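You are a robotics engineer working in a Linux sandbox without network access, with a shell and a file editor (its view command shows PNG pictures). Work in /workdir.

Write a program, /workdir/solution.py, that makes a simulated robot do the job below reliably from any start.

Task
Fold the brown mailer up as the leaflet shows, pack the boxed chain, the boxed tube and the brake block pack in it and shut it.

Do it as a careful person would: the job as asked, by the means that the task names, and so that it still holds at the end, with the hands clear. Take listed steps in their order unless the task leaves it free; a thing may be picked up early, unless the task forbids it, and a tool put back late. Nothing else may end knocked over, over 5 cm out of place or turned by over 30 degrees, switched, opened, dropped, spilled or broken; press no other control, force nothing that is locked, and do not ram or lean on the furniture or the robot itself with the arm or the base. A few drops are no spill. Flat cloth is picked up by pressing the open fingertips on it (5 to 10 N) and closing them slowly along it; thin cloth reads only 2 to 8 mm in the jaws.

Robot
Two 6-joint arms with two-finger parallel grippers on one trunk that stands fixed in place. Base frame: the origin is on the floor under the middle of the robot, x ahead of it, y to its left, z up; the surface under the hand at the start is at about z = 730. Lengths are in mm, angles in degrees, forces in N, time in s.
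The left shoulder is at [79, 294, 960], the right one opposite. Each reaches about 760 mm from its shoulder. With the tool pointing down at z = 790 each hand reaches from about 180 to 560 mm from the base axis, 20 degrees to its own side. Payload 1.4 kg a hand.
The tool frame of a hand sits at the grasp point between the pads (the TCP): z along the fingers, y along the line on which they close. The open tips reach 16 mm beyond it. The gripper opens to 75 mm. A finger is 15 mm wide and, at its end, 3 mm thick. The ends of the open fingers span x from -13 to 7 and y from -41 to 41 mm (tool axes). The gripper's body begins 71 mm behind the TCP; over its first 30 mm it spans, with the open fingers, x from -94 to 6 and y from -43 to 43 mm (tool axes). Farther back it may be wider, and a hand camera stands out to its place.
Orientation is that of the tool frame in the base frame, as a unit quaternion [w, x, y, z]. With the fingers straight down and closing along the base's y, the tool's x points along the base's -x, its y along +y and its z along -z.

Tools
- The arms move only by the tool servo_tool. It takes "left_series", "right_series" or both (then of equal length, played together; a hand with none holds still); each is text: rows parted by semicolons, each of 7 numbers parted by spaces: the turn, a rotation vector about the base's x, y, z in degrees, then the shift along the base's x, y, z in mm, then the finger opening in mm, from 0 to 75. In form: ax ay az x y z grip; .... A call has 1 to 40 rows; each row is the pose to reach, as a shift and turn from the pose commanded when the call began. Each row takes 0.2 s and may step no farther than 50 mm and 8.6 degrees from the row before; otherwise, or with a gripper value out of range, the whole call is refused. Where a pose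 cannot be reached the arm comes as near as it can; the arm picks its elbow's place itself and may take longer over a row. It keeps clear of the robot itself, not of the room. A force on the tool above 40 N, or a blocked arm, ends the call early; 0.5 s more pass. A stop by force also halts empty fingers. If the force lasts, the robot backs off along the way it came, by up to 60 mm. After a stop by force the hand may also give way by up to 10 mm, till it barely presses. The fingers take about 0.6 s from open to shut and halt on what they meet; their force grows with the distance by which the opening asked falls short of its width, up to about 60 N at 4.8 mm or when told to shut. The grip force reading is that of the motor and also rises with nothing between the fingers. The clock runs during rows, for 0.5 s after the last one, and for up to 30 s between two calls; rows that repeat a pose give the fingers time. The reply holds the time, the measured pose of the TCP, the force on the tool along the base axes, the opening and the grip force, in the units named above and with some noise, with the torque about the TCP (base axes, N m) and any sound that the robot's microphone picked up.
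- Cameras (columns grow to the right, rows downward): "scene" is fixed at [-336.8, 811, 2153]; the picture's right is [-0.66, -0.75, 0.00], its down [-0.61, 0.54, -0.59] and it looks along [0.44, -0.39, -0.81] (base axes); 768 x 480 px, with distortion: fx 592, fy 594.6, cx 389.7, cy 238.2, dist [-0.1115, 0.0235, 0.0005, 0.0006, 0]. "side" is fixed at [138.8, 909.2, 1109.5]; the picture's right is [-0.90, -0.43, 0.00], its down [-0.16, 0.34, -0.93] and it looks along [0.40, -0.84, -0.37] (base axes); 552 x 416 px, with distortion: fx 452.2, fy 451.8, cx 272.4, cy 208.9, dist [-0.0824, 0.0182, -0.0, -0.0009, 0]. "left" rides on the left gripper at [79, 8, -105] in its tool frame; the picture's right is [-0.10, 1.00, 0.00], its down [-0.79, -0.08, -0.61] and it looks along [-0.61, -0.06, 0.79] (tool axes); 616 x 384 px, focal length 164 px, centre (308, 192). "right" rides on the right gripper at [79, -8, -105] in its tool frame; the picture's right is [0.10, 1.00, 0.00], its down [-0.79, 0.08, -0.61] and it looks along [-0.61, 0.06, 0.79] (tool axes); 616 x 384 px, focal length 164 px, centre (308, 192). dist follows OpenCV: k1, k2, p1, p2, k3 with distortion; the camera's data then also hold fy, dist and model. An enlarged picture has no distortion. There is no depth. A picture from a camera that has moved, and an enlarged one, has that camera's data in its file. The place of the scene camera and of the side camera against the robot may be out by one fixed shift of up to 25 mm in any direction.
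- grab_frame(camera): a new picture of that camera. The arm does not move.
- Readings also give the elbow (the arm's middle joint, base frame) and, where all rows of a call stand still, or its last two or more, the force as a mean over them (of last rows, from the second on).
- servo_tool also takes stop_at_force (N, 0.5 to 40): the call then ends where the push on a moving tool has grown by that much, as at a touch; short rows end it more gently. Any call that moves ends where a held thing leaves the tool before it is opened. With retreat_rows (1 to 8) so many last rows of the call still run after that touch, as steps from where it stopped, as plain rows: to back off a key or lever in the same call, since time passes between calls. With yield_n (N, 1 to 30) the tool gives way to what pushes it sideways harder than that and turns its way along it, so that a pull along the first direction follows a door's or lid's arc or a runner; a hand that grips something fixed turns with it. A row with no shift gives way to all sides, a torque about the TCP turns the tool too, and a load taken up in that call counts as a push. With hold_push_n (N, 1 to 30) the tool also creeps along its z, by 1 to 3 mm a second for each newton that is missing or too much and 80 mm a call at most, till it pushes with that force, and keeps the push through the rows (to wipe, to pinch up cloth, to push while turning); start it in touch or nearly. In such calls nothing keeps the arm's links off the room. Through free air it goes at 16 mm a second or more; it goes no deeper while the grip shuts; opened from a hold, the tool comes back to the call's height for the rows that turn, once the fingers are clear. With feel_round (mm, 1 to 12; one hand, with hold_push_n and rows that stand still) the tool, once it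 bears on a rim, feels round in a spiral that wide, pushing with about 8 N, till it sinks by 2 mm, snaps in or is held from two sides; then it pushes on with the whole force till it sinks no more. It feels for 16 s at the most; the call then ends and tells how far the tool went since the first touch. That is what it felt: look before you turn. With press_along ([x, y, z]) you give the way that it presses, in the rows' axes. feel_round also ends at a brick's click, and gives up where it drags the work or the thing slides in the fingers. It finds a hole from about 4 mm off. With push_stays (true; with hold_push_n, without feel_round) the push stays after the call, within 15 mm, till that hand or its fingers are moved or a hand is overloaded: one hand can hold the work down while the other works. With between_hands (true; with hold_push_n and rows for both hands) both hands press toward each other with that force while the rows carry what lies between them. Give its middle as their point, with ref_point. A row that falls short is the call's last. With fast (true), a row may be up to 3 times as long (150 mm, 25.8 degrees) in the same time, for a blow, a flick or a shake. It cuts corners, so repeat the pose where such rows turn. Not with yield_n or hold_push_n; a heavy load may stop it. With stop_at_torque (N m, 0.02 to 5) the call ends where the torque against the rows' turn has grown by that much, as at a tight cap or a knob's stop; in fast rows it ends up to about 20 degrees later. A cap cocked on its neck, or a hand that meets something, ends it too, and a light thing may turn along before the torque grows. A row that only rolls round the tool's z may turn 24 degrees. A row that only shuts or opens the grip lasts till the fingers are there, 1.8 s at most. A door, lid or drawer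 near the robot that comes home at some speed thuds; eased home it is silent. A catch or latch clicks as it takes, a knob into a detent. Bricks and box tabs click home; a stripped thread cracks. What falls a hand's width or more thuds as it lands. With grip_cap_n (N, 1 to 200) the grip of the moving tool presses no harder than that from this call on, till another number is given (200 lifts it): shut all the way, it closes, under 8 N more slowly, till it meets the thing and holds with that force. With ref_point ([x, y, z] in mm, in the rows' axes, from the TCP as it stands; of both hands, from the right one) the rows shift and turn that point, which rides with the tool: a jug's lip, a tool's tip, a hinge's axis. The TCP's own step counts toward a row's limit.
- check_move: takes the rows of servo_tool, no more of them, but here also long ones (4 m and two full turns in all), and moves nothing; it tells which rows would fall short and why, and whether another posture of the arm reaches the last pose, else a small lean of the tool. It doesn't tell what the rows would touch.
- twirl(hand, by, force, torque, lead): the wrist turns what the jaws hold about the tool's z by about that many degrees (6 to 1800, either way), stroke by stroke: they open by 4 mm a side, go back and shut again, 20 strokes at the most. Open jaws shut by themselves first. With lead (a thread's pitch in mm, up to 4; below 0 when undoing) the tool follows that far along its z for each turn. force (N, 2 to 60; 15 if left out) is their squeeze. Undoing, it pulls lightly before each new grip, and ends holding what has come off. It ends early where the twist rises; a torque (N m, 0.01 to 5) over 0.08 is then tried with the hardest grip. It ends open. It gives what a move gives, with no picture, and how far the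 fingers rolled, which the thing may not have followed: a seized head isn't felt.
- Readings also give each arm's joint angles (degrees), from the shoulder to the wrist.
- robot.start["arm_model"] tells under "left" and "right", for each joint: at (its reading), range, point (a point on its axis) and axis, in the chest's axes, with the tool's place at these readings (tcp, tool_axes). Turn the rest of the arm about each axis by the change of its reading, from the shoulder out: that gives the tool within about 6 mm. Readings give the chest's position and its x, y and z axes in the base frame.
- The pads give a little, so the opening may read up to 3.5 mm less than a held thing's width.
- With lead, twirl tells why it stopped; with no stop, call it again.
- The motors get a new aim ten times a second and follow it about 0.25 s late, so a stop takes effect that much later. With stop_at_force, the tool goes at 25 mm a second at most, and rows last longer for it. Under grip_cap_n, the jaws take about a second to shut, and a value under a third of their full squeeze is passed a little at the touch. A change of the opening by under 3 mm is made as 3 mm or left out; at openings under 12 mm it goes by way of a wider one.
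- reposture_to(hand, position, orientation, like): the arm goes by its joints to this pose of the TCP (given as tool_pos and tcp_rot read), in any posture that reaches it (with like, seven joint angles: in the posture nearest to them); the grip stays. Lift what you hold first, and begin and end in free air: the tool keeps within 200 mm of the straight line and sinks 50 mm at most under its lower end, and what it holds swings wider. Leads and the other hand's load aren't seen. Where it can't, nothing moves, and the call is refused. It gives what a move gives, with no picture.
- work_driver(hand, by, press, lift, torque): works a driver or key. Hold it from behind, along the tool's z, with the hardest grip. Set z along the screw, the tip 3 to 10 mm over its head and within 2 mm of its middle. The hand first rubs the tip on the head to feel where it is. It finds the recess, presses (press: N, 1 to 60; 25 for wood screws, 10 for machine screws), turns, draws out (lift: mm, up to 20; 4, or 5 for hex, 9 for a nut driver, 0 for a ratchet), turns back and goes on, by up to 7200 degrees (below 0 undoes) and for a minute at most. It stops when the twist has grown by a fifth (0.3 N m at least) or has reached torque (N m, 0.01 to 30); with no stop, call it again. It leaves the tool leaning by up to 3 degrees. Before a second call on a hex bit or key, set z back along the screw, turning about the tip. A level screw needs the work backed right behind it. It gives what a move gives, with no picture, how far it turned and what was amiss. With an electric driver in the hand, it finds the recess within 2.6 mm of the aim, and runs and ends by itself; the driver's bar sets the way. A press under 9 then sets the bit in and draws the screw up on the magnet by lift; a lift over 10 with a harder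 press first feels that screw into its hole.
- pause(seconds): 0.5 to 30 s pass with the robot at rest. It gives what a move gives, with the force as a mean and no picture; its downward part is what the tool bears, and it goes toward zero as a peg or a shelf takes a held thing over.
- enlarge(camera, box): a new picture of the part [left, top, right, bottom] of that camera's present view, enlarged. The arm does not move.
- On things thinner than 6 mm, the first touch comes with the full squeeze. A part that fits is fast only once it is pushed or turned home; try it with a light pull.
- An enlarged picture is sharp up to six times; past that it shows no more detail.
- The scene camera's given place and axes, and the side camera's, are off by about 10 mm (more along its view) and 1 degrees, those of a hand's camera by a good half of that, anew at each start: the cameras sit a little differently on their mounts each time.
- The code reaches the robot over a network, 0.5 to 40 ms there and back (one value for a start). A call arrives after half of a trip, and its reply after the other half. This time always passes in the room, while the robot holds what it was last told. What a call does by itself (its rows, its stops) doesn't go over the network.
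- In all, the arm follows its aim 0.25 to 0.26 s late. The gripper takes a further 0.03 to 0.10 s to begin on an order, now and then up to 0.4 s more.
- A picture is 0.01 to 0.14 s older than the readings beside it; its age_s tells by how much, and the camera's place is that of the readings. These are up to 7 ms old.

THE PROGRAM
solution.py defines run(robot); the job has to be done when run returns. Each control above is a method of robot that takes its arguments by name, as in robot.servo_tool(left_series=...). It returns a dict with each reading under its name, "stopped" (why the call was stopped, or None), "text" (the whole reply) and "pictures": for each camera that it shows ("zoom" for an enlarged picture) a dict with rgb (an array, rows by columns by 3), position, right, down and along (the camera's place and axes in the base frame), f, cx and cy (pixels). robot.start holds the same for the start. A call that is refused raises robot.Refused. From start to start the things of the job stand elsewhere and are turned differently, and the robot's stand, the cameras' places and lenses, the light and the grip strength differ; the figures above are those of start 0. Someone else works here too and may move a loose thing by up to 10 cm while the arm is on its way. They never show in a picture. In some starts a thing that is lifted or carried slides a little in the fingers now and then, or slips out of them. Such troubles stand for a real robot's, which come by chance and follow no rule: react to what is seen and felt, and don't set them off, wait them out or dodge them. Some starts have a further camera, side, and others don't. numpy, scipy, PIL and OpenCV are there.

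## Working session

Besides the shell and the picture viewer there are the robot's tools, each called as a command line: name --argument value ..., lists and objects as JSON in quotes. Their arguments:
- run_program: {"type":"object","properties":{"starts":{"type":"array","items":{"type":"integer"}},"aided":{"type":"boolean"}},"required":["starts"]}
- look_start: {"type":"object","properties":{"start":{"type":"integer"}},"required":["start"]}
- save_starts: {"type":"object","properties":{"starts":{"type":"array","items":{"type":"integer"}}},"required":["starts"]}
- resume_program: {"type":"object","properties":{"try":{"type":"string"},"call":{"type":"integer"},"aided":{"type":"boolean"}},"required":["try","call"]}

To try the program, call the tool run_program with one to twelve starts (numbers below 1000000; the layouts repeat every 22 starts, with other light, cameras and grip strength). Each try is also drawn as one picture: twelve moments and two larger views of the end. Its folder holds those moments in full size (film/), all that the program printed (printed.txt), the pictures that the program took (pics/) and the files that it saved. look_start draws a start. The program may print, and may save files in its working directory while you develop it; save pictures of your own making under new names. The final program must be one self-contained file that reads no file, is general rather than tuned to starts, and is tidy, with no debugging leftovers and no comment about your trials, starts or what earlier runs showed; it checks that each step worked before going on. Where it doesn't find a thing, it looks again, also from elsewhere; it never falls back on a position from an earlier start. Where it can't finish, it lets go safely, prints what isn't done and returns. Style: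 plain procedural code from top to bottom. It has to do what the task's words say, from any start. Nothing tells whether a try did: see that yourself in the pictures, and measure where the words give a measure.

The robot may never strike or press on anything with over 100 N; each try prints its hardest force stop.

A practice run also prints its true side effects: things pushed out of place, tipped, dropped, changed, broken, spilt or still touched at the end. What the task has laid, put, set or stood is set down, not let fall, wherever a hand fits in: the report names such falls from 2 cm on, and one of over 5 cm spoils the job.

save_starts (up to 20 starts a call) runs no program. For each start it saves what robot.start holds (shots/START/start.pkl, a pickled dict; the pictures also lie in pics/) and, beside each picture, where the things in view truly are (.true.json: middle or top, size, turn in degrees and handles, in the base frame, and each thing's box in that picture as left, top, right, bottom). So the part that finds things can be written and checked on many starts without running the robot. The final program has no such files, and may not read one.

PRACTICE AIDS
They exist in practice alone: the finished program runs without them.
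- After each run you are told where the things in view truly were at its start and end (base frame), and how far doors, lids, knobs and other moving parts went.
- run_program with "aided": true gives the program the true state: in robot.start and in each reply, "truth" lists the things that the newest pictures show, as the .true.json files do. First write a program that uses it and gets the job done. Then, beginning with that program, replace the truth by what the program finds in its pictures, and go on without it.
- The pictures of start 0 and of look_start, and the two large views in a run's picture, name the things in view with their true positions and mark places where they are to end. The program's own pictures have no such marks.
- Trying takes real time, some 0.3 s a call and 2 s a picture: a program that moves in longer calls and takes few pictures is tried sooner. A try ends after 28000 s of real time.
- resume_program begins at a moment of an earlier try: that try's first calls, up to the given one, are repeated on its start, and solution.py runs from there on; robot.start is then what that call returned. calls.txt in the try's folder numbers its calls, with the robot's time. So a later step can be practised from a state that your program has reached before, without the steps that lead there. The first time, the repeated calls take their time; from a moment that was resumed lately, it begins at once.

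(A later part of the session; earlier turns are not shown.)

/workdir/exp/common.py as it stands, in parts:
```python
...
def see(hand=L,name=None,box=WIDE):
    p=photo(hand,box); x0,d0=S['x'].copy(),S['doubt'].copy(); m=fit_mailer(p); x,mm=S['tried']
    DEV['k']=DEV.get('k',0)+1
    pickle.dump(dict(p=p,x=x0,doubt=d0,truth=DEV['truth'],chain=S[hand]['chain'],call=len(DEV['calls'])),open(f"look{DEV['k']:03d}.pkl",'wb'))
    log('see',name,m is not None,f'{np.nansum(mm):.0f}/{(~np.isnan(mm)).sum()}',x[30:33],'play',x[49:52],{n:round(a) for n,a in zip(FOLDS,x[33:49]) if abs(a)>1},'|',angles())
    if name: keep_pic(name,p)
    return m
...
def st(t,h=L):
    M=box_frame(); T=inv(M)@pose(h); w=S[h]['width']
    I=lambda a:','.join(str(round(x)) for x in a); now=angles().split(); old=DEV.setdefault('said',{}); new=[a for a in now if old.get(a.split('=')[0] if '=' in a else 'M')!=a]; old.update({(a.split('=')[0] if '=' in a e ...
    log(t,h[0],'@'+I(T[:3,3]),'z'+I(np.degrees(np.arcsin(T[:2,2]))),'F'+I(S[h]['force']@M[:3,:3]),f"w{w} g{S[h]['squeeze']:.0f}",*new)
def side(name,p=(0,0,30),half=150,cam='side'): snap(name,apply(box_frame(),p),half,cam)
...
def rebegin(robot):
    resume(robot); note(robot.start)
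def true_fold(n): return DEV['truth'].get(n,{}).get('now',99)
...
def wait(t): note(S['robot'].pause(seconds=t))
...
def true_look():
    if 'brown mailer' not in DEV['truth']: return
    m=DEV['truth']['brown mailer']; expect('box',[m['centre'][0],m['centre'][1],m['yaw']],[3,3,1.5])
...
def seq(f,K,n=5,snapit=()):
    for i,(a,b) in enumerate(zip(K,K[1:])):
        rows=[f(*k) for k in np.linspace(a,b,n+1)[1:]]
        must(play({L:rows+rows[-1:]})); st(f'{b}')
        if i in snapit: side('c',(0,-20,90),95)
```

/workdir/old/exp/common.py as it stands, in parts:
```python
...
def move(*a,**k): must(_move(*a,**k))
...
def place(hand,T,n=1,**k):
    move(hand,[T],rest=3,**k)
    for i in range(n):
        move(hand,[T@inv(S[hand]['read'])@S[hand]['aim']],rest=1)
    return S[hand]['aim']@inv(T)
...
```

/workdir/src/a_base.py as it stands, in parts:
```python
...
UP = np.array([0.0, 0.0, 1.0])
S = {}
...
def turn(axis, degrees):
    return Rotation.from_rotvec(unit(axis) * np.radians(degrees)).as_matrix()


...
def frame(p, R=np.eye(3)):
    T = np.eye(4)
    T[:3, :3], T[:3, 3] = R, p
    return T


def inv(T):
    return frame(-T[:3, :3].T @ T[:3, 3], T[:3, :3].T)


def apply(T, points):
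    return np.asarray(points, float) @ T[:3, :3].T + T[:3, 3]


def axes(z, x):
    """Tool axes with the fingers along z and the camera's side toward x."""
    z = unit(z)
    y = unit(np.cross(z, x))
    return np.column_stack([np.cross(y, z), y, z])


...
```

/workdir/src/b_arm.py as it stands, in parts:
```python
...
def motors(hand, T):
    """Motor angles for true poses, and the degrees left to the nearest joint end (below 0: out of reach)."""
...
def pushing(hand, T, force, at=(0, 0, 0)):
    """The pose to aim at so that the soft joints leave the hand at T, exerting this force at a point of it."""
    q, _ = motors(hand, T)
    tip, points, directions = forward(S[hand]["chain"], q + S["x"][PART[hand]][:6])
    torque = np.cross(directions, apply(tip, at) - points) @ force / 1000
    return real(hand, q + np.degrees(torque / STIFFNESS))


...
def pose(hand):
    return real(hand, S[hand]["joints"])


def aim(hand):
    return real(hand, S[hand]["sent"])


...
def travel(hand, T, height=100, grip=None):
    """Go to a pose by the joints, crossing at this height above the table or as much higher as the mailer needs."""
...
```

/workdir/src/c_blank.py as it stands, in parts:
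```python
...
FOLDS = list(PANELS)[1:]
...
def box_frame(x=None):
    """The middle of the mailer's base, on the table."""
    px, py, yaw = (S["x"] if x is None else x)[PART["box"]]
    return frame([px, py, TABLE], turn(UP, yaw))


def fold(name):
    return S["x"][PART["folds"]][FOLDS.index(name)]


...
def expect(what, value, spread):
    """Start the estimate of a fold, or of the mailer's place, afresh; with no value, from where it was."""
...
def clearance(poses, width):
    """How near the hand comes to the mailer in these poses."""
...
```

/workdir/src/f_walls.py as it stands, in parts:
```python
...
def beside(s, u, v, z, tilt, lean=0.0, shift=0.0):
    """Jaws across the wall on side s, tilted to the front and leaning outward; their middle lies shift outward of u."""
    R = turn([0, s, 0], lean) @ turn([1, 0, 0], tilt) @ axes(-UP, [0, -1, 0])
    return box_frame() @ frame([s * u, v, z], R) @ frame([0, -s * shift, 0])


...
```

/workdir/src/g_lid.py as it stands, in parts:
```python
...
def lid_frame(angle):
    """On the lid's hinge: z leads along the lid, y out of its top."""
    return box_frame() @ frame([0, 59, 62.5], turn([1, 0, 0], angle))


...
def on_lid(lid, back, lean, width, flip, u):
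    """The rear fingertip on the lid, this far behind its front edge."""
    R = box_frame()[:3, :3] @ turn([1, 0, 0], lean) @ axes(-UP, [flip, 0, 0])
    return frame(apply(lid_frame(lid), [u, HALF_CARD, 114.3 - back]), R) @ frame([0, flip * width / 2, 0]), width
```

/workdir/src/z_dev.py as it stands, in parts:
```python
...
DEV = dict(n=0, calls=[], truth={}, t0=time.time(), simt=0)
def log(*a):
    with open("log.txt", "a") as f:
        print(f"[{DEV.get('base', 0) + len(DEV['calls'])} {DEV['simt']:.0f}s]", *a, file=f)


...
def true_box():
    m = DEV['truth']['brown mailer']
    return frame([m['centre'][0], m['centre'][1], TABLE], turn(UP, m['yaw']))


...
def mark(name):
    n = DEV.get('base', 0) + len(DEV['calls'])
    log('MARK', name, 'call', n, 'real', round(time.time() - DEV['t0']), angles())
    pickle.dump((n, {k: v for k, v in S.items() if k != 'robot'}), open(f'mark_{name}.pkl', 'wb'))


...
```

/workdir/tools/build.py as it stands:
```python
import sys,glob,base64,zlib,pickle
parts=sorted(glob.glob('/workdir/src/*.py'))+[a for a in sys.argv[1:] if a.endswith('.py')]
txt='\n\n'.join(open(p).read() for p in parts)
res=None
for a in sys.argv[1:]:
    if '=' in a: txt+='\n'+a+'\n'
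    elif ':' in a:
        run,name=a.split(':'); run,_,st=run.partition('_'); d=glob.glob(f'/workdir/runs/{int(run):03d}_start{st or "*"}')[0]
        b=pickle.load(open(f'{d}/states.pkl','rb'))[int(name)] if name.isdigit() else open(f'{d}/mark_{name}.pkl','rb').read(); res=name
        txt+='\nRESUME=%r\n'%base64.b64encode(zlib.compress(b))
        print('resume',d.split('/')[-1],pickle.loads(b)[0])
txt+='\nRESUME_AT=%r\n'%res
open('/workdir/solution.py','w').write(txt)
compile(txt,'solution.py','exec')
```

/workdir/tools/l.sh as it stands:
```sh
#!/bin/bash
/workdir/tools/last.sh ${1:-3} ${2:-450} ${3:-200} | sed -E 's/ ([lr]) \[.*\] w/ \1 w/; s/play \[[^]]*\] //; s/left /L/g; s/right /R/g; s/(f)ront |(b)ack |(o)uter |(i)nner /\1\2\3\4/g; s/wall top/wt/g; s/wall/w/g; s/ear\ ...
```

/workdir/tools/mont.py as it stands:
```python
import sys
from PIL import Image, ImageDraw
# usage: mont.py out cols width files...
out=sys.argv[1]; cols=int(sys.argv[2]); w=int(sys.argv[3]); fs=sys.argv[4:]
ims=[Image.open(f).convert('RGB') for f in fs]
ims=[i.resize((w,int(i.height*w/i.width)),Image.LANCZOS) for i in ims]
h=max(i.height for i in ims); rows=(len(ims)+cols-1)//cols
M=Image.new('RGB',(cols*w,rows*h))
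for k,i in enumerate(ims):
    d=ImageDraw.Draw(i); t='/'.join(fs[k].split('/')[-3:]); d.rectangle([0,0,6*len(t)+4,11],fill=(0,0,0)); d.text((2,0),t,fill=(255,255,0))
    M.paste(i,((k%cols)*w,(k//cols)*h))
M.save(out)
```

```bash
cd /workdir; cat runs/076_start0/log.txt | cut -c1-260; python3 - <<'E'
import pickle
c=pickle.load(open('runs/076_start0/calls.pkl','rb'))
for n,kw,r in c[::-1]:
    if r.get('truth'):
        for t in r['truth']: print(t)
        break
E
ls runs/076_start0; cat tools/last.sh
```

```text
[564 1160s] see half True 36/53 [ 431.9  162.1 -129. ] play [-0.2 -0.  -0.4] {'front wall': 87, 'back wall': 90, 'lid': 27, 'tuck flap': 79, 'left front ear': 89, 'left back ear': 91, 'left outer wall': 90, 'left wall top': 81, 'left inner wall': 98, 'left lid
[564 1160s] MARK half call 564 real 90 M433,163,731,-129,t0 BW=91 FW=90 LIW=98 LLW=92 LWT=81 LID=26 RIW=96 RLW=90 ROW=90 RWT=83 TF=83
[567 1165s] on l @15,-6,132 z0,10 F2,-5,0 w75.0 g0 M433,163,731,-129,t0 BW=91 FW=90 LIW=98 LLW=92 LWT=81 LID=26 RIW=96 RLW=90 ROW=90 RWT=83 TF=83
[568 1167s] (np.float64(26.52139415849495), 34, 10, 75, 1) l @16,-18,127 z0,9 F-2,6,-2 w75.0 g0 LID=30
[569 1169s] (50, 35, 19, 75, 3) l @15,-43,99 z0,17 F-1,6,0 w75.0 g0 LID=53
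[570 1171s] (50, 35, 19, 40, 3) l @16,-31,105 z0,16 F3,-5,1 w49.0 g1 M432,163,731,-129,t0 LID=52 TF=97
[573 1174s] (60, 35, 29, 40, 3) l @15,-36,88 z0,26 F-2,4,0 w38.2 g1 LFE=90 LID=65 TF=107
[574 1176s] (69, 35, 38, 40, 3) l @17,-33,81 z1,37 F0,-1,9 w39.6 g2 LID=66 TF=116
[575 1176s] MARK entry call 575 real 116 M432,163,731,-129,t0 BW=91 FW=90 LFE=90 LLW=92 LWT=81 LID=66 RIW=96 RLW=90 ROW=90 RWT=83 TF=116
[576 1177s] (71, 35, 24, 46, 3) l @16,-38,82 z0,23 F2,-3,2 w46.1 g1 LID=68 TF=104
[577 1179s] (73, 35, 15, 62, 3) l @15,-46,80 z0,15 F0,-1,4 w62.1 g1 LID=69 RLW=89
[579 1181s] (80, 35, 5, 70, 3) l @14,-52,76 z0,5 F2,-4,2 w69.9 g1 LID=76 TF=101
[580 1183s] (90, 35, 5, 70, 3) l @16,-52,68 z1,6 F-3,-1,18 w69.7 g0 LID=82 TF=97
[582 1184s] pressed l @16,-51,67 z1,6 F-2,-5,24 w69.7 g0 BW=89 LID=83 TF=95
[583 1194s] held l @16,-51,67 z1,6 F-2,-5,24 w69.7 g0 LID=84
[583 1194s] MARK pressed call 583 real 157 M432,163,731,-129,t0 BW=89 FW=90 LFE=90 LLW=92 LWT=81 LID=84 RIW=96 RLW=89 ROW=90 RWT=83 TF=95
[584 1197s] off l @14,-51,127 z1,6 F-2,4,-2 w69.8 g0 BW=91 LID=65 TF=104
[586 1218s] later l @14,-51,127 z1,6 F-1,5,-2 w69.8 g0
[586 1218s] real time 176.0084834098816
{'name': 'brown mailer', 'centre': [432.0, 163.0, 731.0], 'size': [196.0, 118.0, 3.0], 'yaw': -129.0, 'tilt': 0, 'foot_top_z': [730.0, 733.0]}
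{'name': 'boxed chain', 'centre': [453.0, 203.0, 743.0], 'size': [88.0, 52.0, 20.0], 'yaw': 148.0, 'tilt': 0, 'foot_top_z': [733.0, 753.0]}
{'name': 'brown mailer inside', 'top': [435.0, 160.0, 733.0], 'size': [152.0, 91.0], 'yaw': -129.0}
{'name': 'boxed tube', 'centre': [397.0, 113.0, 749.0], 'size': [92.0, 44.0, 32.0], 'yaw': 145.0, 'tilt': 0, 'foot_top_z': [733.0, 765.0]}
{'name': 'brake block pack', 'centre': [426.0, 165.0, 742.0], 'size': [74.0, 36.0, 18.0], 'yaw': 145.0, 'tilt': 0, 'foot_top_z': [733.0, 751.0]}
{'name': 'brown mailer tuck flap', 'centre': [392.0, 195.0, 812.0], 'handles': [[390.0, 198.0, 794.0]], 'moves': 'turns', 'axis': [-0.63, -0.78, 0.0], 'pivot': [396.0, 192.0, 839.0], 'now': 103.5, 'shut_open': [90.0, 0.0]}
{'name': 'brown mailer lid', 'centre': [437.0, 159.0, 816.0], 'moves': 'turns', 'axis': [-0.63, -0.78, 0.0], 'pivot': [477.0, 126.0, 792.0], 'now': 65.3, 'shut_open': [90.0, 0.0]}
{'name': 'brown mailer front wall', 'centre': [386.0, 200.0, 762.0], 'moves': 'turns', 'axis': [0.63, 0.78, 0.0], 'pivot': [386.0, 200.0, 731.0], 'now': 89.6, 'shut_open': [90.0, 0.0]}
{'name': 'brown mailer right lid wing', 'centre': [374.0, 98.0, 796.0], 'handles': [[358.0, 110.0, 781.0]], 'moves': 'turns', 'axis': [0.71, -0.58, -0.41], 'pivot': [383.0, 91.0, 815.0], 'now': 88.8, 'shut_open': [90.0, 0.0]}
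{'name': 'brown mailer right wall top', 'centre': [372.0, 89.0, 793.0], 'moves': 'turns', 'axis': [-0.78, 0.63, 0.0], 'pivot': [370.0, 86.0, 792.0], 'now': 83.4, 'shut_open': [90.0, 0.0]}
{'name': 'brown mailer left lid wing', 'centre': [483.0, 233.0, 796.0], 'handles': [[467.0, 244.0, 781.0]], 'moves': 'turns', 'axis': [-0.71, 0.58, 0.41], 'pivot': [493.0, 226.0, 815.0], 'now': 91.9, 'shut_open': [90.0, 0.0]}
{'name': 'brown mailer left wall top', 'centre': [492.0, 237.0, 793.0], 'moves': 'turns', 'axis': [0.78, -0.63, 0.0], 'pivot': [494.0, 240.0, 792.0], 'now': 80.8, 'shut_open': [90.0, 0.0]}
{'name': 'brown mailer right inner wall', 'centre': [374.0, 92.0, 763.0], 'handles': [[375.0, 92.0, 741.0]], 'moves': 'turns', 'axis': [-0.78, 0.63, 0.0], 'pivot': [374.0, 92.0, 793.0], 'now': 95.9, 'shut_open': [90.0, 0.0]}
{'name': 'brown mailer right outer wall', 'centre': [370.0, 87.0, 762.0], 'moves': 'turns', 'axis': [-0.78, 0.63, 0.0], 'pivot': [370.0, 87.0, 731.0], 'now': 89.6, 'shut_open': [90.0, 0.0]}
{'name': 'brown mailer left front ear', 'centre': [467.0, 258.0, 761.0], 'handles': [[483.0, 245.0, 757.0]], 'moves': 'turns', 'axis': [0.0, 0.0, -1.0], 'pivot': [446.0, 274.0, 763.0], 'now': 89.5, 'shut_open': [90.0, 0.0]}
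{'name': 'brown mailer back wall', 'centre': [478.0, 126.0, 762.0], 'moves': 'turns', 'axis': [-0.63, -0.78, 0.0], 'pivot': [478.0, 126.0, 731.0], 'now': 90.7, 'shut_open': [90.0, 0.0]}
calls.pkl
calls.txt
film
film.png
log.txt
look001.pkl
mark_entry.pkl
mark_half.pkl
mark_pressed.pkl
pics
printed.txt
s00_half.png
s01_c.png
s02_c.png
s03_c.png
s04_c.png
s05_off.png
solution.py
states.pkl
#!/bin/bash
cd /workdir; d=${RUN:-$(ls -d runs/* | tail -1)}; echo $d; cat $d/log.txt | cut -c1-600 | tail -${3:-200}
if ls $d/s[0-9]*.png >/dev/null 2>&1; then python3 tools/mont.py v/a.png ${1:-3} ${2:-500} $d/s[0-9]*.png; else python3 -c "from PIL import Image; Image.new('RGB',(8,8)).save('v/a.png')"; fi
```

```bash
cd /workdir
cat > exp/e40.py <<'E'
def top_view(name):
    true_look(); travel(L,box_frame()@frame([70,-20,190],axes([-.2,0,-1],[1,0,0])),130,75); move(L,[],rest=2); true_look(); assert see(L,name) is not None
def rel(n):
    t=DEV['truth'].get(n)
    if t: log(n,apply(inv(true_box()),t['centre']),t['yaw']-DEV['truth']['brown mailer']['yaw'])
def main(robot):
    rebegin(robot)
    def Bk(lid,back,lean,w,f,u=15):
        T,w=on_lid(lid,back,lean,w,1,u); return pushing(L,T,-f*lid_frame(lid)[:3,1],[0,-w/2,0]),w
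    P=lambda v,z: beside(1,-44,v,z,30)
    travel(L,P(-10,30)@frame([0,0,-100]),120,0); place(L,[P(-10,30)])
    move(L,[pushing(L,P(-10,25),-4*UP)],rest=1); st('press'); move(L,[pushing(L,P(18,25),-4*UP)],speed=30,rest=1); st('drag'); move(L,[frame(12*UP)@pose(L),P(0,30)@frame([0,0,-100])])
    for n in ('boxed chain','boxed tube','brake block pack'): rel(n)
    travel(L,Bk(-5,-10,2,75,0)[0],200,75); move(L,[Bk(-4,12,2,75,0)[0]],grip_cap_n=10)
    seq(Bk,[(-2,12,2,75,0),(20,14,12,75,1.5),(45,16,20,75,2),(66,18,20,75,2)],8); wait(8); st('held')
    seq(Bk,[(63,18,20,75,2),(33,16,20,75,0)],4); move(L,[frame(80*UP)@aim(L)])
    expect('lid',30,5); expect('tuck flap',86,4); top_view('half'); mark('half')
    a=fold('lid')
    travel(L,Bk(a-8,0,10,75,0)[0],160,75); place(L,[Bk(a-5,33,10,75,0)[0]]); st('on')
    seq(Bk,[(a-5,33,10,75,0),(a,34,10,75,1),(50,35,19,75,3),(50,35,19,40,3),(60,35,29,40,3),(69,35,38,40,3)],6); mark('entry')
    assert true_fold('tuck flap')>98 and true_fold('lid')>55
    seq(Bk,[(69,35,38,40,3),(71,35,24,46,3),(73,35,15,62,3),(80,35,5,70,3),(90,35,5,70,3)],snapit=(3,))
    move(L,[pushing(L,aim(L),-8*UP)],rest=2); st('pressed'); wait(10); st('held'); mark('pressed')
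    move(L,[frame(60*UP)@pose(L)],speed=50,rest=3); st('off'); side('off',(0,-20,70),110); wait(20); st('later')
E
python3 tools/build.py exp/common.py exp/e40.py 75:ready; python3 tools/dry.py | tail -5
```

```text
resume 075_start0 553
dry ok
```

resume_program --try "075_start0" --call 553 --aided true

```text
start 0: the program ran to its end; ended at 1182 s after 25 calls; force stops 0; side effects: none; picture: runs/077_start0/film.png
truly, at the start (base frame, mm): brown mailer middle [407.0, 270.0, 731.0], turned -61.0 degrees; boxed chain middle [454.0, -181.0, 749.0], turned -156.0 degrees; brown mailer inside top [410.0, 272.0, 733.0], turned -61.0 degrees; boxed tube middle [486.0, -257.0, 755.0], turned -159.0 degrees; brake block pack middle [424.0, -111.0, 748.0], turned -157.0 degrees; brown mailer front wall middle [329.0, 226.0, 731.0], turned to 0.0 degrees (shut 90.0, open 0.0); brown mailer right front ear middle [389.0, 121.0, 731.0], turned to -0.0 degrees (shut 90.0, open 0.0); bicycle spares board middle [455.0, -183.0, 734.0], turned -157.0 degrees; brown mailer right outer wall middle [470.0, 157.0, 731.0], turned to -0.0 degrees (shut 90.0, open 0.0); brown mailer left front ear middle [271.0, 333.0, 731.0], turned to -0.0 degrees (shut 90.0, open 0.0); brown mailer right wall top middle [486.0, 127.0, 731.0], turned to 0.0 degrees (shut 90.0, open 0.0); brown mailer back wall middle [485.0, 313.0, 731.0], turned to -0.0 degrees (shut 90.0, open 0.0); brown mailer right inner wall middle [502.0, 98.0, 731.0], turned to 0.0 degrees (shut 90.0, open 0.0); brown mailer left outer wall middle [344.0, 382.0, 731.0], turned to -0.0 degrees (shut 90.0, open 0.0); brown mailer right back ear middle [543.0, 207.0, 731.0], turned to 0.0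 degrees (shut 90.0, open 0.0); brown mailer left wall top middle [328.0, 412.0, 731.0], turned to 0.0 degrees (shut 90.0, open 0.0)
truly, at the end (base frame, mm): brown mailer middle [466.0, 143.0, 731.0], turned -130.0 degrees; boxed chain middle [486.0, 183.0, 743.0], turned 148.0 degrees; brown mailer inside top [469.0, 140.0, 733.0], turned -130.0 degrees; boxed tube middle [428.0, 93.0, 749.0], turned 145.0 degrees; brake block pack middle [458.0, 145.0, 742.0], turned 144.0 degrees; brown mailer front wall middle [421.0, 181.0, 762.0], turned to 89.7 degrees (shut 90.0, open 0.0); brown mailer right wall top middle [405.0, 70.0, 793.0], turned to 83.4 degrees (shut 90.0, open 0.0); brown mailer right inner wall middle [407.0, 73.0, 763.0], turned to 95.9 degrees (shut 90.0, open 0.0); brown mailer right outer wall middle [402.0, 67.0, 762.0], turned to 89.6 degrees (shut 90.0, open 0.0); brown mailer lid middle [512.0, 104.0, 850.0], turned to -0.9 degrees (shut 90.0, open 0.0); brown mailer right lid wing middle [439.0, 52.0, 851.0], turned to 90.3 degrees (shut 90.0, open 0.0); brown mailer left front ear middle [502.0, 237.0, 761.0], turned to 89.5 degrees (shut 90.0, open 0.0); brown mailer left wall top middle [527.0, 216.0, 793.0], turned to 80.8 degrees (shut 90.0, open 0.0); brown mailer back wall middle [511.0, 105.0, 762.0], turned to 89.8 degrees (shut 90.0, open 0.0); brown mailer left inner wall middle [525.0, 213.0, 764.0], turned to 98.5 degrees (shut 90.0, open 0.0); brown mailer tuck flap middle [492.0, 121.0, 908.0], turned to 89.4 degrees (shut 90.0, open 0.0)
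truly, parts that move: brown mailer front wall turns from 90 (shut) to 0 (open) degrees: 0 at the start, 0 to 89.7 on the way, 89.7 at the end; brown mailer right front ear turns from 90 (shut) to 0 (open) degrees: -0 at the start, -0 to -0 on the way, -0 at the end; brown mailer right outer wall turns from 90 (shut) to 0 (open) degrees: -0 at the start, -0 to 89.6 on the way, 89.6 at the end; brown mailer left front ear turns from 90 (shut) to 0 (open) degrees: -0 at the start, -0 to 89.5 on the way, 89.5 at the end; brown mailer right wall top turns from 90 (shut) to 0 (open) degrees: 0 at the start, 0 to 83.4 on the way, 83.4 at the end; brown mailer back wall turns from 90 (shut) to 0 (open) degrees: -0 at the start, -0 to 90.3 on the way, 89.8 at the end; brown mailer right inner wall turns from 90 (shut) to 0 (open) degrees: 0 at the start, 0 to 95.9 on the way, 95.9 at the end; brown mailer left outer wall turns from 90 (shut) to 0 (open) degrees: -0 at the start, -0 to 89.6 on the way, 89.6 at the end
```

```bash
cd /workdir; tools/l.sh 3 450 | cut -c1-170
```

```text
runs/077_start0
[557 1141s] press l @-43,-12,26 z0,29 F-1,1,9 w0.0 g44 M447,154,731,-125,t0 BW=88 FW=90 LIW=98 LLW=92 LOW=90 LWT=81 LID=-5 RIW=96 ROW=90 RWT=83 TF=137
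[558 1143s] drag l @-44,14,25 z0,29 F2,-8,9 w0.0 g44 M465,143,731,-130,t0 TF=125
[559 1144s] boxed chain [-43.5 -10.4  13. ] 278.0
[559 1144s] boxed tube [62.7  3.  19. ] 274.0
[559 1144s] brake block pack [ 3.  -6.6 12. ] 274.0
[562 1150s] (20, 14, 12, 75, 1.5) l @15,-18,147 z0,10 F-2,7,2 w75.0 g0 BW=90 LID=5 RLW=90 TF=114
[563 1152s] (45, 16, 20, 75, 2) l @14,-57,114 z0,17 F-1,6,-1 w75.0 g0 TF=89
[564 1155s] (66, 18, 20, 75, 2) l @13,-73,87 z0,17 F0,2,2 w75.0 g0
[565 1163s] held l @13,-73,87 z0,17 F0,2,1 w75.0 g0
[566 1165s] (33, 16, 20, 75, 0) l @12,-27,135 z0,20 F2,-7,0 w75.0 g0
[570 1168s] see half True 21/45 [ 460.2  145.  -129.4] {fw:87, bw:90, lid:25, tuck flap:86, Lfe:89, Lbe:91, Low:90, Lwt:81, Liw:98, Llid wing:89, Rfe:88, Rbe:93, Row:90, 
[570 1168s] MARK half call 570 real 93 M465,143,731,-130,t0 BW=90 FW=90 LIW=98 LLW=92 LWT=81 RIW=96 RLW=90 ROW=90 RWT=83 TF=89
[573 1172s] on l @17,-5,134 z1,10 F0,-2,5 w75.0 g0 M466,143,731,-130,t0 TF=142
[574 1174s] (np.float64(25.388413570023264), 34, 10, 75, 1) l @18,-17,127 z1,8 F-3,7,-1 w74.9 g0 TF=130
[575 1176s] (50, 35, 19, 75, 3) l @16,-53,95 z0,15 F-1,5,0 w75.0 g0 LFE=90 TF=89
[576 1179s] (50, 35, 19, 40, 3) l @14,-34,102 z0,15 F3,-6,1 w43.0 g0
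[577 1180s] (60, 35, 29, 40, 3) l @16,-40,84 z0,25 F-3,5,-3 w39.1 g0
[578 1182s] (69, 35, 38, 40, 3) l @15,-43,71 z0,34 F-1,1,2 w39.1 g0
[578 1182s] MARK entry call 578 real 112 M466,143,731,-130,t0 BW=90 FW=90 LFE=90 LIW=98 LWT=81 RIW=96 RLW=90 ROW=90 RWT=83 TF=89
[578 1182s]   File "solution.py", line 1035, in main
    assert true_fold(tuck flap)>98 and true_fold(lid)>55
AssertionError
[578 1182s] real time 112.19633173942566
```

View /workdir/v/a.png

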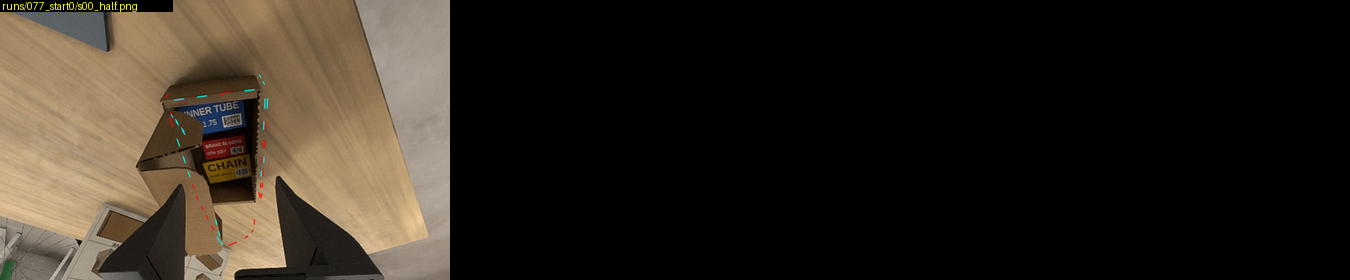

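```bash
cd /workdir; cat tools/lib.py | head -30; cat > /tmp/t.py <<'E'
exec(open('/workdir/tools/lib.py').read())
import pickle
n,s=pickle.load(open('/workdir/runs/075_start0/mark_ready.pkl','rb')); S.update(s)
print({n:round(a) for n,a in zip(FOLDS,S['x'][33:49])},S['x'][30:33])
expect('lid',0,1); expect('tuck flap',89,1)
for t in (42,48,52):
  for v in (-25,-14,0,10): print(t,v,round(clearance([beside(1,-44,v,25,t)],0),1),motors('left',beside(1,-44,v,25,t))[1].round(), round(clearance([beside(1,-44,v,25,t)@frame(0,turn(UP,180))],0),1),motors('left',beside(1,-44,v,25,t)@frame(0,turn(UP,90)))[1].round())
for t in (10,20,30):
  for v in (-35,-14,0):
    T=beside(1,-44,v,25,t)@frame(0,turn(UP,-90)); print(t,v,round(clearance([T],0),1),motors('left',T)[1].round(), (inv(box_frame())@T)[:3,0].round(1))
E
python3 /tmp/t.py
```

```text
import glob,pickle,json,sys
for _p in sorted(glob.glob('/workdir/src/*.py')): exec(compile(open(_p).read(),_p,'exec'))
class FakeRobot:
    def __init__(s,n): s.start=pickle.load(open(f'/workdir/shots/{n}/start.pkl','rb'))
def truth_of(n):
    T={}
    for f in glob.glob(f'/workdir/shots/{n}/pics/*.true.json'):
        for t in json.load(open(f))['things']: T[t['name']]=t
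    return T
def log(*a): print(*a)
{'front wall': 87, 'back wall': 90, 'lid': -1, 'tuck flap': 89, 'left front ear': 89, 'left back ear': 91, 'left outer wall': 90, 'left wall top': 81, 'left inner wall': 98, 'left lid wing': 89, 'right front ear': 88, 'right back ear': 93, 'right outer wall': 90, 'right wall top': 80, 'right inner wall': 97, 'right lid wing': 90} [ 446.3  152.8 -124.6]
42 -25 2.2 27.0 2.2 13.0
42 -14 1.0 30.0 4.9 13.0
42 0 0.8 33.0 4.7 14.0
42 10 0.7 35.0 1.6 14.0
48 -25 0.9 22.0 2.3 11.0
48 -14 7.0 24.0 6.1 14.0
48 0 1.0 27.0 2.5 15.0
48 10 0.8 30.0 1.4 15.0
52 -25 2.7 19.0 2.1 10.0
52 -14 8.3 21.0 4.6 12.0
52 0 4.8 24.0 0.1 15.0
52 10 0.9 27.0 3.0 16.0
10 -35 3.6 55.0 [ 1. -0. -0.]
10 -14 0.1 55.0 [ 1. -0. -0.]
10 0 0.2 54.0 [ 1. -0. -0.]
20 -35 2.3 44.0 [ 1. -0. -0.]
20 -14 0.6 49.0 [ 1. -0. -0.]
20 0 0.6 52.0 [ 1. -0. -0.]
30 -35 6.7 34.0 [ 1. -0. -0.]
30 -14 0.5 39.0 [ 1. -0. -0.]
30 0 0.5 42.0 [ 1. -0. -0.]
```

```bash
cd /workdir; for f in e11 e15 e16 e17 e18 e19 e26 e27 e28; do echo "#### $f"; cat exp/$f.py; done
```

```text
#### e11
def main(robot):
    begin(robot)
    m=DEV['truth']['brown mailer']; expect('box',[m['centre'][0],m['centre'][1],m['yaw']],[15,15,3])
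    c=box_frame()[:3,3]; R=axes(-UP,[0,-1,0])
    move(L,[frame(c+[0,0,150],DOWN)],rest=2,grip=75); log(see_fingertips(L)); see(L)
    for a,b,r,dx,dy in ((0,0,80,0,-40),(0,35,0,0,-40),(0,0,-80,0,40),(0,-35,0,0,40),(35,0,0,80,0),(0,0,0,0,0)):
        move(L,[frame(c+[dx,dy,80],turn([0,1,0],-a)@turn([1,0,0],b)@turn(UP,r)@DOWN)],rest=3); see()
    log(S['x'][:15]); mark('cal')
    for p,f,v,du,da in (((0,0),9,15,40,0),((0,0),9,80,-40,0),((0,0),3,40,40,0),((0,0),20,40,-40,0),((162,0),9,15,0,-12),((162,0),3,40,0,-12),((162,0),20,40,0,12),((0,150),5,30,0,-12),((0,0),3,20,0,-15)):
        M=box_frame(); K=frame([*p,3],R if p[1]<100 else axes([0,.25,-1],[0,-1,0])); G=M@frame([du,0,0],turn(UP,da))
        place(L,[frame(20*UP)@M@K,frame(4*UP)@M@K])
        move(L,[pushing(L,M@K,-f*UP)],speed=40,rest=1); st(f'press {p,f,v,du,da}')
        move(L,[pushing(L,between(M,G,s)@K,-f*UP) for s in (.5,1)],speed=v,rest=2); st('dragged')
        move(L,[frame(3*UP)@pose(L),frame(15*UP)@pose(L),G@frame([0,0,90],R)],rest=2)
        m=DEV['truth']['brown mailer']; expect('box',[m['centre'][0],m['centre'][1],m['yaw']],[5,5,2]); fit_mailer(photo(L))
        D=inv(M)@box_frame(); log('MOVED',D[:2,3],rotvec(D[:3,:3])[2:],'at finger',apply(D,[*p,0])-[*p,0])
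#### e15
def rechain(robot):
    for h in HANDS:
        chain=S[h]['chain']; tip, points, directions = forward(chain, SQUARE)
        chain["knots"] = [*points[:4], vec(*points[5, :2], points[4, 2])]
        chain["wrist"] = apply(inv(tip), chain["knots"][4]); chain["sense"] = np.sign(directions.sum(1))
def main(robot):
    resume(robot); rechain(robot); note(robot.start); S[L]['sent']=S[L]['joints']; S[L]['grip']=30; DEV['base']=85
    name='front wall'; expect('box',[411.3,268.9,-61.7],1); expect(name,50,1)
    C=crease_frame(name,45); f=best_flip(C); r=38
    G=lambda t:hand_in(C,r*cs(t),r*sn(t),90-t,f); th=fold(name)
    tq=lambda:log(DEV['last']['left_torque']@C[:3,:3]*1000)
    place(L,[G(th+3)@frame([0,0,-50]),G(th+3)],grip=36,speed=100); move(L,[],grip=0,rest=1); st('grab')
    for z in (30,60):
        move(L,[frame(z*UP)@G(60)],rest=2); st('lifted'); side('lifted',(0,70,40),170)
    move(L,[frame(60*UP)@G(95)],rest=2); st('lifted'); side('lifted',(0,70,40),170)
    move(L,[G(95),G(105),G(120)],rest=1); st('folded')
    note(robot.pause(seconds=30)); st('waited')
    move(L,[G(105),G(90)]); move(L,[],grip=75,rest=1); move(L,[aim(L)@frame([0,0,-40])],speed=30); st('free')
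    expect(name,true_fold(name),6); view(name='v')
    name='left back ear'; C=crease_frame(name,84); f=best_flip(C); th=fold(name); lean=38
    E=55*vec(cs(th),sn(th))+2.5*vec(sn(th),-cs(th)); d=22; A=E-d*vec(sn(lean),cs(lean))
    sy=np.sign(hand_in(C,0,0,0,f)[:3,1]@C[:3,1]); H=lambda p,w:hand_in(C,*p,lean,f)@frame([0,-sy*w/2,0])
    r=55-d; G=lambda t,w=3:on_flap(C,f,t,r,90-t,w)
    travel(L,H(A+[8,0]+45*vec(sn(lean),cs(lean)),36),100,36); place(L,[H(A+[8,0],36),H(A,36)],speed=100); st('under')
    must(play({L:[(between(H(A,w),G(90-lean,w),k),w) for w,k in ((28,0),(20,0),(14,.2),(9,.6))]+[(G(90-lean),0)]*3})); st('grab')
    move(L,[G(t) for t in np.linspace(52,90,6)],speed=100,rest=1); st('folded'); side('ear',(0,70,40),170)
    B=panel_frames()['base']; K=lambda a:B@hinge('back wall',a)@inv(B)@G(90)
    log([round(motors(L,K(a))[1]) for a in range(0,91,10)])
    for a in (15,30,45,60):
        if motors(L,K(a))[1]<1: break
        move(L,[K(a-10),K(a-5),K(a)],speed=80,rest=1); st(f'bw{a}'); top=a
    side('bw',(0,70,40),170); note(robot.pause(seconds=10))
    move(L,[],grip=75,rest=1); move(L,[aim(L)@frame([0,0,-50])],speed=60); st('free'); side('bw',(0,70,40),170)
#### e16
def bflip(name,s,h=L):
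    C=crease_frame(name,s); return max((1,-1),key=lambda f:min(motors(h,across(C,f,0,10,l))[1] for l in (3,-25)))
def ear_roll(name,top,hold,h=L):
    C=crease_frame(name,-100); sg=np.sign(C[2,0]); th=fold(name)
    def G(t,f): return C@frame(0,turn([1,0,0],t))@frame([0,38,0],axes([-sg,0,0],[0,f,0]))
    ts=np.linspace(th,top,14); rooms={f:motors(h,[G(t,f) for t in ts])[1].min() for f in (1,-1)}; log(rooms); f=max(rooms,key=rooms.get)
    travel(h,frame(45*UP)@G(th,f),100,30); place(h,[G(th,f)]); move(h,[],grip=0,rest=1); st('grip')
    move(h,[G(t,f) for t in ts],rest=2); st('rolled'); snap('ear',apply(C,[0,0,0]),100)
    wait(hold); st('held'); move(h,[G(t,f) for t in np.linspace(top,95,6)],rest=1); move(h,[],grip=30,rest=1); move(h,[frame(45*UP)@aim(h)]); st('free')
def main(robot):
    rebegin(robot)
    n='front wall'; overfold(L,n,45,bflip(n,45),155,20); expect(n,true_fold(n),6); view(name='fw')
    n='left back ear'; f=bflip(n,84); r=grab(L,n,84,f,28); C=crease_frame(n,84)
    G=lambda t:across(C,f,r*cs(t),r*sn(t),90-t)
    move(L,[G(t) for t in np.linspace(62,115,10)],rest=1); st('fold'); wait(12); move(L,[G(t) for t in np.linspace(115,72,6)],rest=1); move(L,[],grip=30,rest=1); move(L,[aim(L)@frame([0,0,-40])])
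    expect(n,true_fold(n),6); view()
    overfold(L,n,84,f,155,20); expect(n,true_fold(n),6); view(name='be')
    n='right back ear'; pinch(L,n,84,bflip(n,84),33,14,12); expect(n,true_fold(n),6); view()
    n='right inner wall'; pinch(L,n,0,bflip(n,0),33,20,12); expect(n,true_fold(n),6); expect('right wall top',0,6); view(name='iw')
#### e17
def bflip(name,s,h=L):
    C=crease_frame(name,s); return max((1,-1),key=lambda f:min(motors(h,across(C,f,0,10,l))[1] for l in (3,-25)))
def raise_side(side_,h=L):
    n=side_+' inner wall'; f=bflip(n,0); r=grab(h,n,0,f,30+fold(side_+" outer wall")+fold(side_+" wall top")); C=crease_frame(side_+' outer wall',0)
    def G(ow,top):
        p=61*vec(cs(ow),sn(ow))+6.7*vec(cs(ow+top/2),sn(ow+top/2))+r*vec(cs(ow+top),sn(ow+top)); return across(C,f,*p,90-ow-top)
    move(h,[G(o,t) for o,t in zip(np.linspace(fold(side_+" outer wall"),80,12),np.linspace(60-fold(side_+" outer wall"),42,12))],speed=60,rest=1); st('raised'); side('raised',(0,0,50),170); wait(10); st('held')
    move(h,[G(o,t) for o,t in zip(np.linspace(80,50,6),np.linspace(42,27,6))],rest=1); release(h)
    expect(side_+' outer wall',45,10); expect(side_+' wall top',12,8); expect(n,14,8)
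def main(robot):
    rebegin(robot)
    for s in HANDS:
        tip_over(L,s,65,8); expect(s+' wall top',2,4); expect(s+' inner wall',2,4); expect('back wall',2,4); expect('lid',2,4)
        if s=='right': expect('right back ear',28,10)
        view(name='tipped')
    mark('tipped')
    n='right back ear'; f=bflip(n,84); bend(L,n,84,f,30,115,8); view(); overfold(L,n,84,f,157,12); expect(n,90,8); view(); mark('ears')
    for s in HANDS:
        raise_side(s); view(name='side')
    mark('sides')
#### e18
R='right'
def park(h):
    s=1 if h==L else -1
    travel(h,frame([290,s*400,930],turn(UP,s*20)@DOWN),190)
def rlooks():
    B=box_frame()
    for u,v,z,t,l,r in ((0,-110,130,15,0,0),(0,-60,120,25,0,0),(90,-70,140,15,0,60),(-70,-70,140,25,0,-55),(60,-110,110,15,25,0),(0,-150,110,25,-20,0),(0,-130,110,42,0,0),(0,-150,110,0,0,0)):
        yield B@frame([u,v,z],turn([0,1,0],l)@turn([1,0,0],t)@turn(UP,r)@axes(-UP,[0,-1,0]))
def main(robot):
    rebegin(robot)
    park(R); carry(L,(410,150,-60)); view(name='W'); mark('W')
    park(L)
    for i,T in enumerate(rlooks()):
        if i==0: travel(R,T,170); move(R,[],rest=2); log('tips',see_fingertips(R))
        else: move(R,[T],rest=3)
        see(R,f'r{i}')
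    log(S['x'][15:30]); mark('rcal')
#### e19
def main(robot):
    rebegin(robot)
    travel(R,frame([330,-40,850],turn(UP,0)@DOWN),150); move(R,[],rest=2); log('tips',see_fingertips(R)); log(S['x'][15:30])
    G=lambda a: by_back_ear(-1,a,38,35,-17)
    H=lambda a: by_back_ear(1,a,34,43,-43)
    take(L,G(0),24,32)
    move(L,[G(a) for a in np.linspace(0,74,17)],speed=80,rest=2); st('BW'); side('bw',(0,0,70),190)
    expect('back wall',74,6); expect('lid',0,4); expect('box',None,[4,4,3])
    travel(R,H(74)@frame([0,0,-70]),150,30); move(R,[],rest=2); see(R,'r')
    mark('raised')
    a=fold('back wall'); place(R,[H(a)]); move(R,[],grip=0,rest=1); st('took',R)
    release(L,24,70); st('rel',R)
    place(R,[H(91)]); st('91',R); side('held',(0,0,70),190)
    expect('back wall',90,4); expect('box',None,[4,4,3])
    move(L,[beside(-1,80,-30,125,20)],rest=2); see(L,'l')
    mark('held')
    rows=roll_rows(-1,fold('left outer wall'),28); B=box_frame()
    T=rows[0][0]; move(L,[frame(-15*B[:3,0]+45*UP)@T,frame(-15*B[:3,0])@T],grip=0); move(L,[T],speed=60)
    for i,j in ((0,8),(8,13),(13,19),(19,24),(24,28),(28,32)):
        must(play({L:[r for r in rows[i:j]]+[rows[j-1]]})); st(f'roll{j}'); side(f'roll{j}',(-90,0,55),90)
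    mark('rolled')
    move(L,[beside(-1,95,-10,24,28)],grip=4,rest=3); st('squeezed'); side('sq',(-90,0,55),90); log(DEV['last']['text'][-300:])
    move(L,[],grip=30,rest=3); st('open'); handsnap(L,'open')
#### e26
def roll(h,s,v,t):
    o=fold(HANDS[s>0]+' outer wall'); B=box_frame()
    rows=roll_rows(s,o,8,v,t,32)[:10]; T=rows[0][0]
    move(h,[frame(12*s*B[:3,0]+50*UP)@T,frame(12*s*B[:3,0])@T],grip=0,rest=1); move(h,[T],speed=60)
    must(play({h:rows+rows[-1:]})); st('up',h)
    K=np.array([(18,17,32,135),(54,19,36,123),(73,17,40,116),(90,17,44,108),(90,40,47,101),(90,60,50,100.5),(90,72,52,100.5),(90,82,54,100.5),(90,88,57,100.5)])
    for a,b in zip(K,K[1:]):
        rows=[]
        for wt,iw,r,o in np.linspace(a,b,5)[1:]:
            u,z=sp(90,wt,iw,r); w=min(o-u,66); rows.append((beside(s,u,v,z,t,0,w/2),w))
        must(play({h:rows+rows[-1:]})); st(f'roll{b[:2]}',h)
    mark('rolled'+h)
    move(h,[],grip=7,rest=3); st('squeezed',h)
    move(h,[],grip=40,rest=3); st('open',h)
def main(robot):
    rebegin(robot)
    H=beside(-1,95,5,15,24)
    move(L,[H@frame([0,0,-70])],grip=18); place(L,[H]); move(L,[],grip=1.6,rest=5); st('both')
    release(R,20,60); st('rel',R); st('')
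    for f,z in ((5,5),(10,10),(16,13)):
        move(L,[pushing(L,frame(-z*UP)@H,-f*UP)],speed=40,rest=3); side('p',(0,0,75),110); st(f'press{f}')
    expect('back wall',90,4); expect('front wall',88,5); expect('lid',-5,5); expect('box',None,[4,4,3])
    move(R,[beside(1,80,-30,125,28)],rest=2); see(R,'r')
    mark('held')
    roll(R,1,-22,28); zoom(L,'z',(92,0,20),36)
#### e27
def main(robot):
    rebegin(robot)
    H=beside(1,95,2,9,24)
    place(R,[H],grip=24); move(R,[],grip=0,rest=2); move(R,[pushing(R,H,-12*UP)],rest=2); st('hold',R)
    release(L,14,70); st('rel')
    expect('back wall',90,4); expect('front wall',85,5); expect('lid',-5,5); expect('box',None,[4,4,3]); expect('left outer wall',45,10)
    expect('right outer wall',90,1); expect('right wall top',81,1); expect('right inner wall',98,1)
    move(L,[beside(-1,80,-30,125,20)],rest=2); see(L,'l'); mark('held')
    roll(L,-1,-22,22)
    release(L,40,80); release(R,30,80); st('free',R); park(R)
    expect('left outer wall',90,1); expect('left wall top',81,1); expect('left inner wall',98,1); expect('back wall',86,4); expect('front wall',85,4); expect('lid',0,5); expect('right lid wing',2,4); expect('box',None,[5,5,3])
    move(L,[beside(-1,0,-30,125,20)],rest=2); see(L,'l'); side('done',(0,0,90),150); mark('boxed')
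#### e28
def main(robot):
    rebegin(robot)
    for w in (9,7):
        move(L,[beside(-1,95,-10,32,22)],grip=24,rest=2); st('up')
        move(L,[],grip=w,rest=3); st('shut')
        heard=''
        for z in (26,20,12):
            move(L,[beside(-1,95,-10,z,22)],speed=30,rest=1); st(f'down{z}'); heard+=str(DEV['last'].get('heard'))
        if 'click' in heard: break
    mark('clicked')
    release(L,30,80); release(R,30,80); st('free',R); park(R)
    expect('left outer wall',90,1); expect('left wall top',81,1); expect('left inner wall',98,1); expect('back wall',89,2); expect('front wall',87,2); expect('lid',0,5); expect('right lid wing',2,4); expect('box',None,[5,5,3])
    move(L,[beside(-1,0,-30,125,20)],rest=2); see(L,'l'); side('done',(0,0,90),150); mark('boxed')
```

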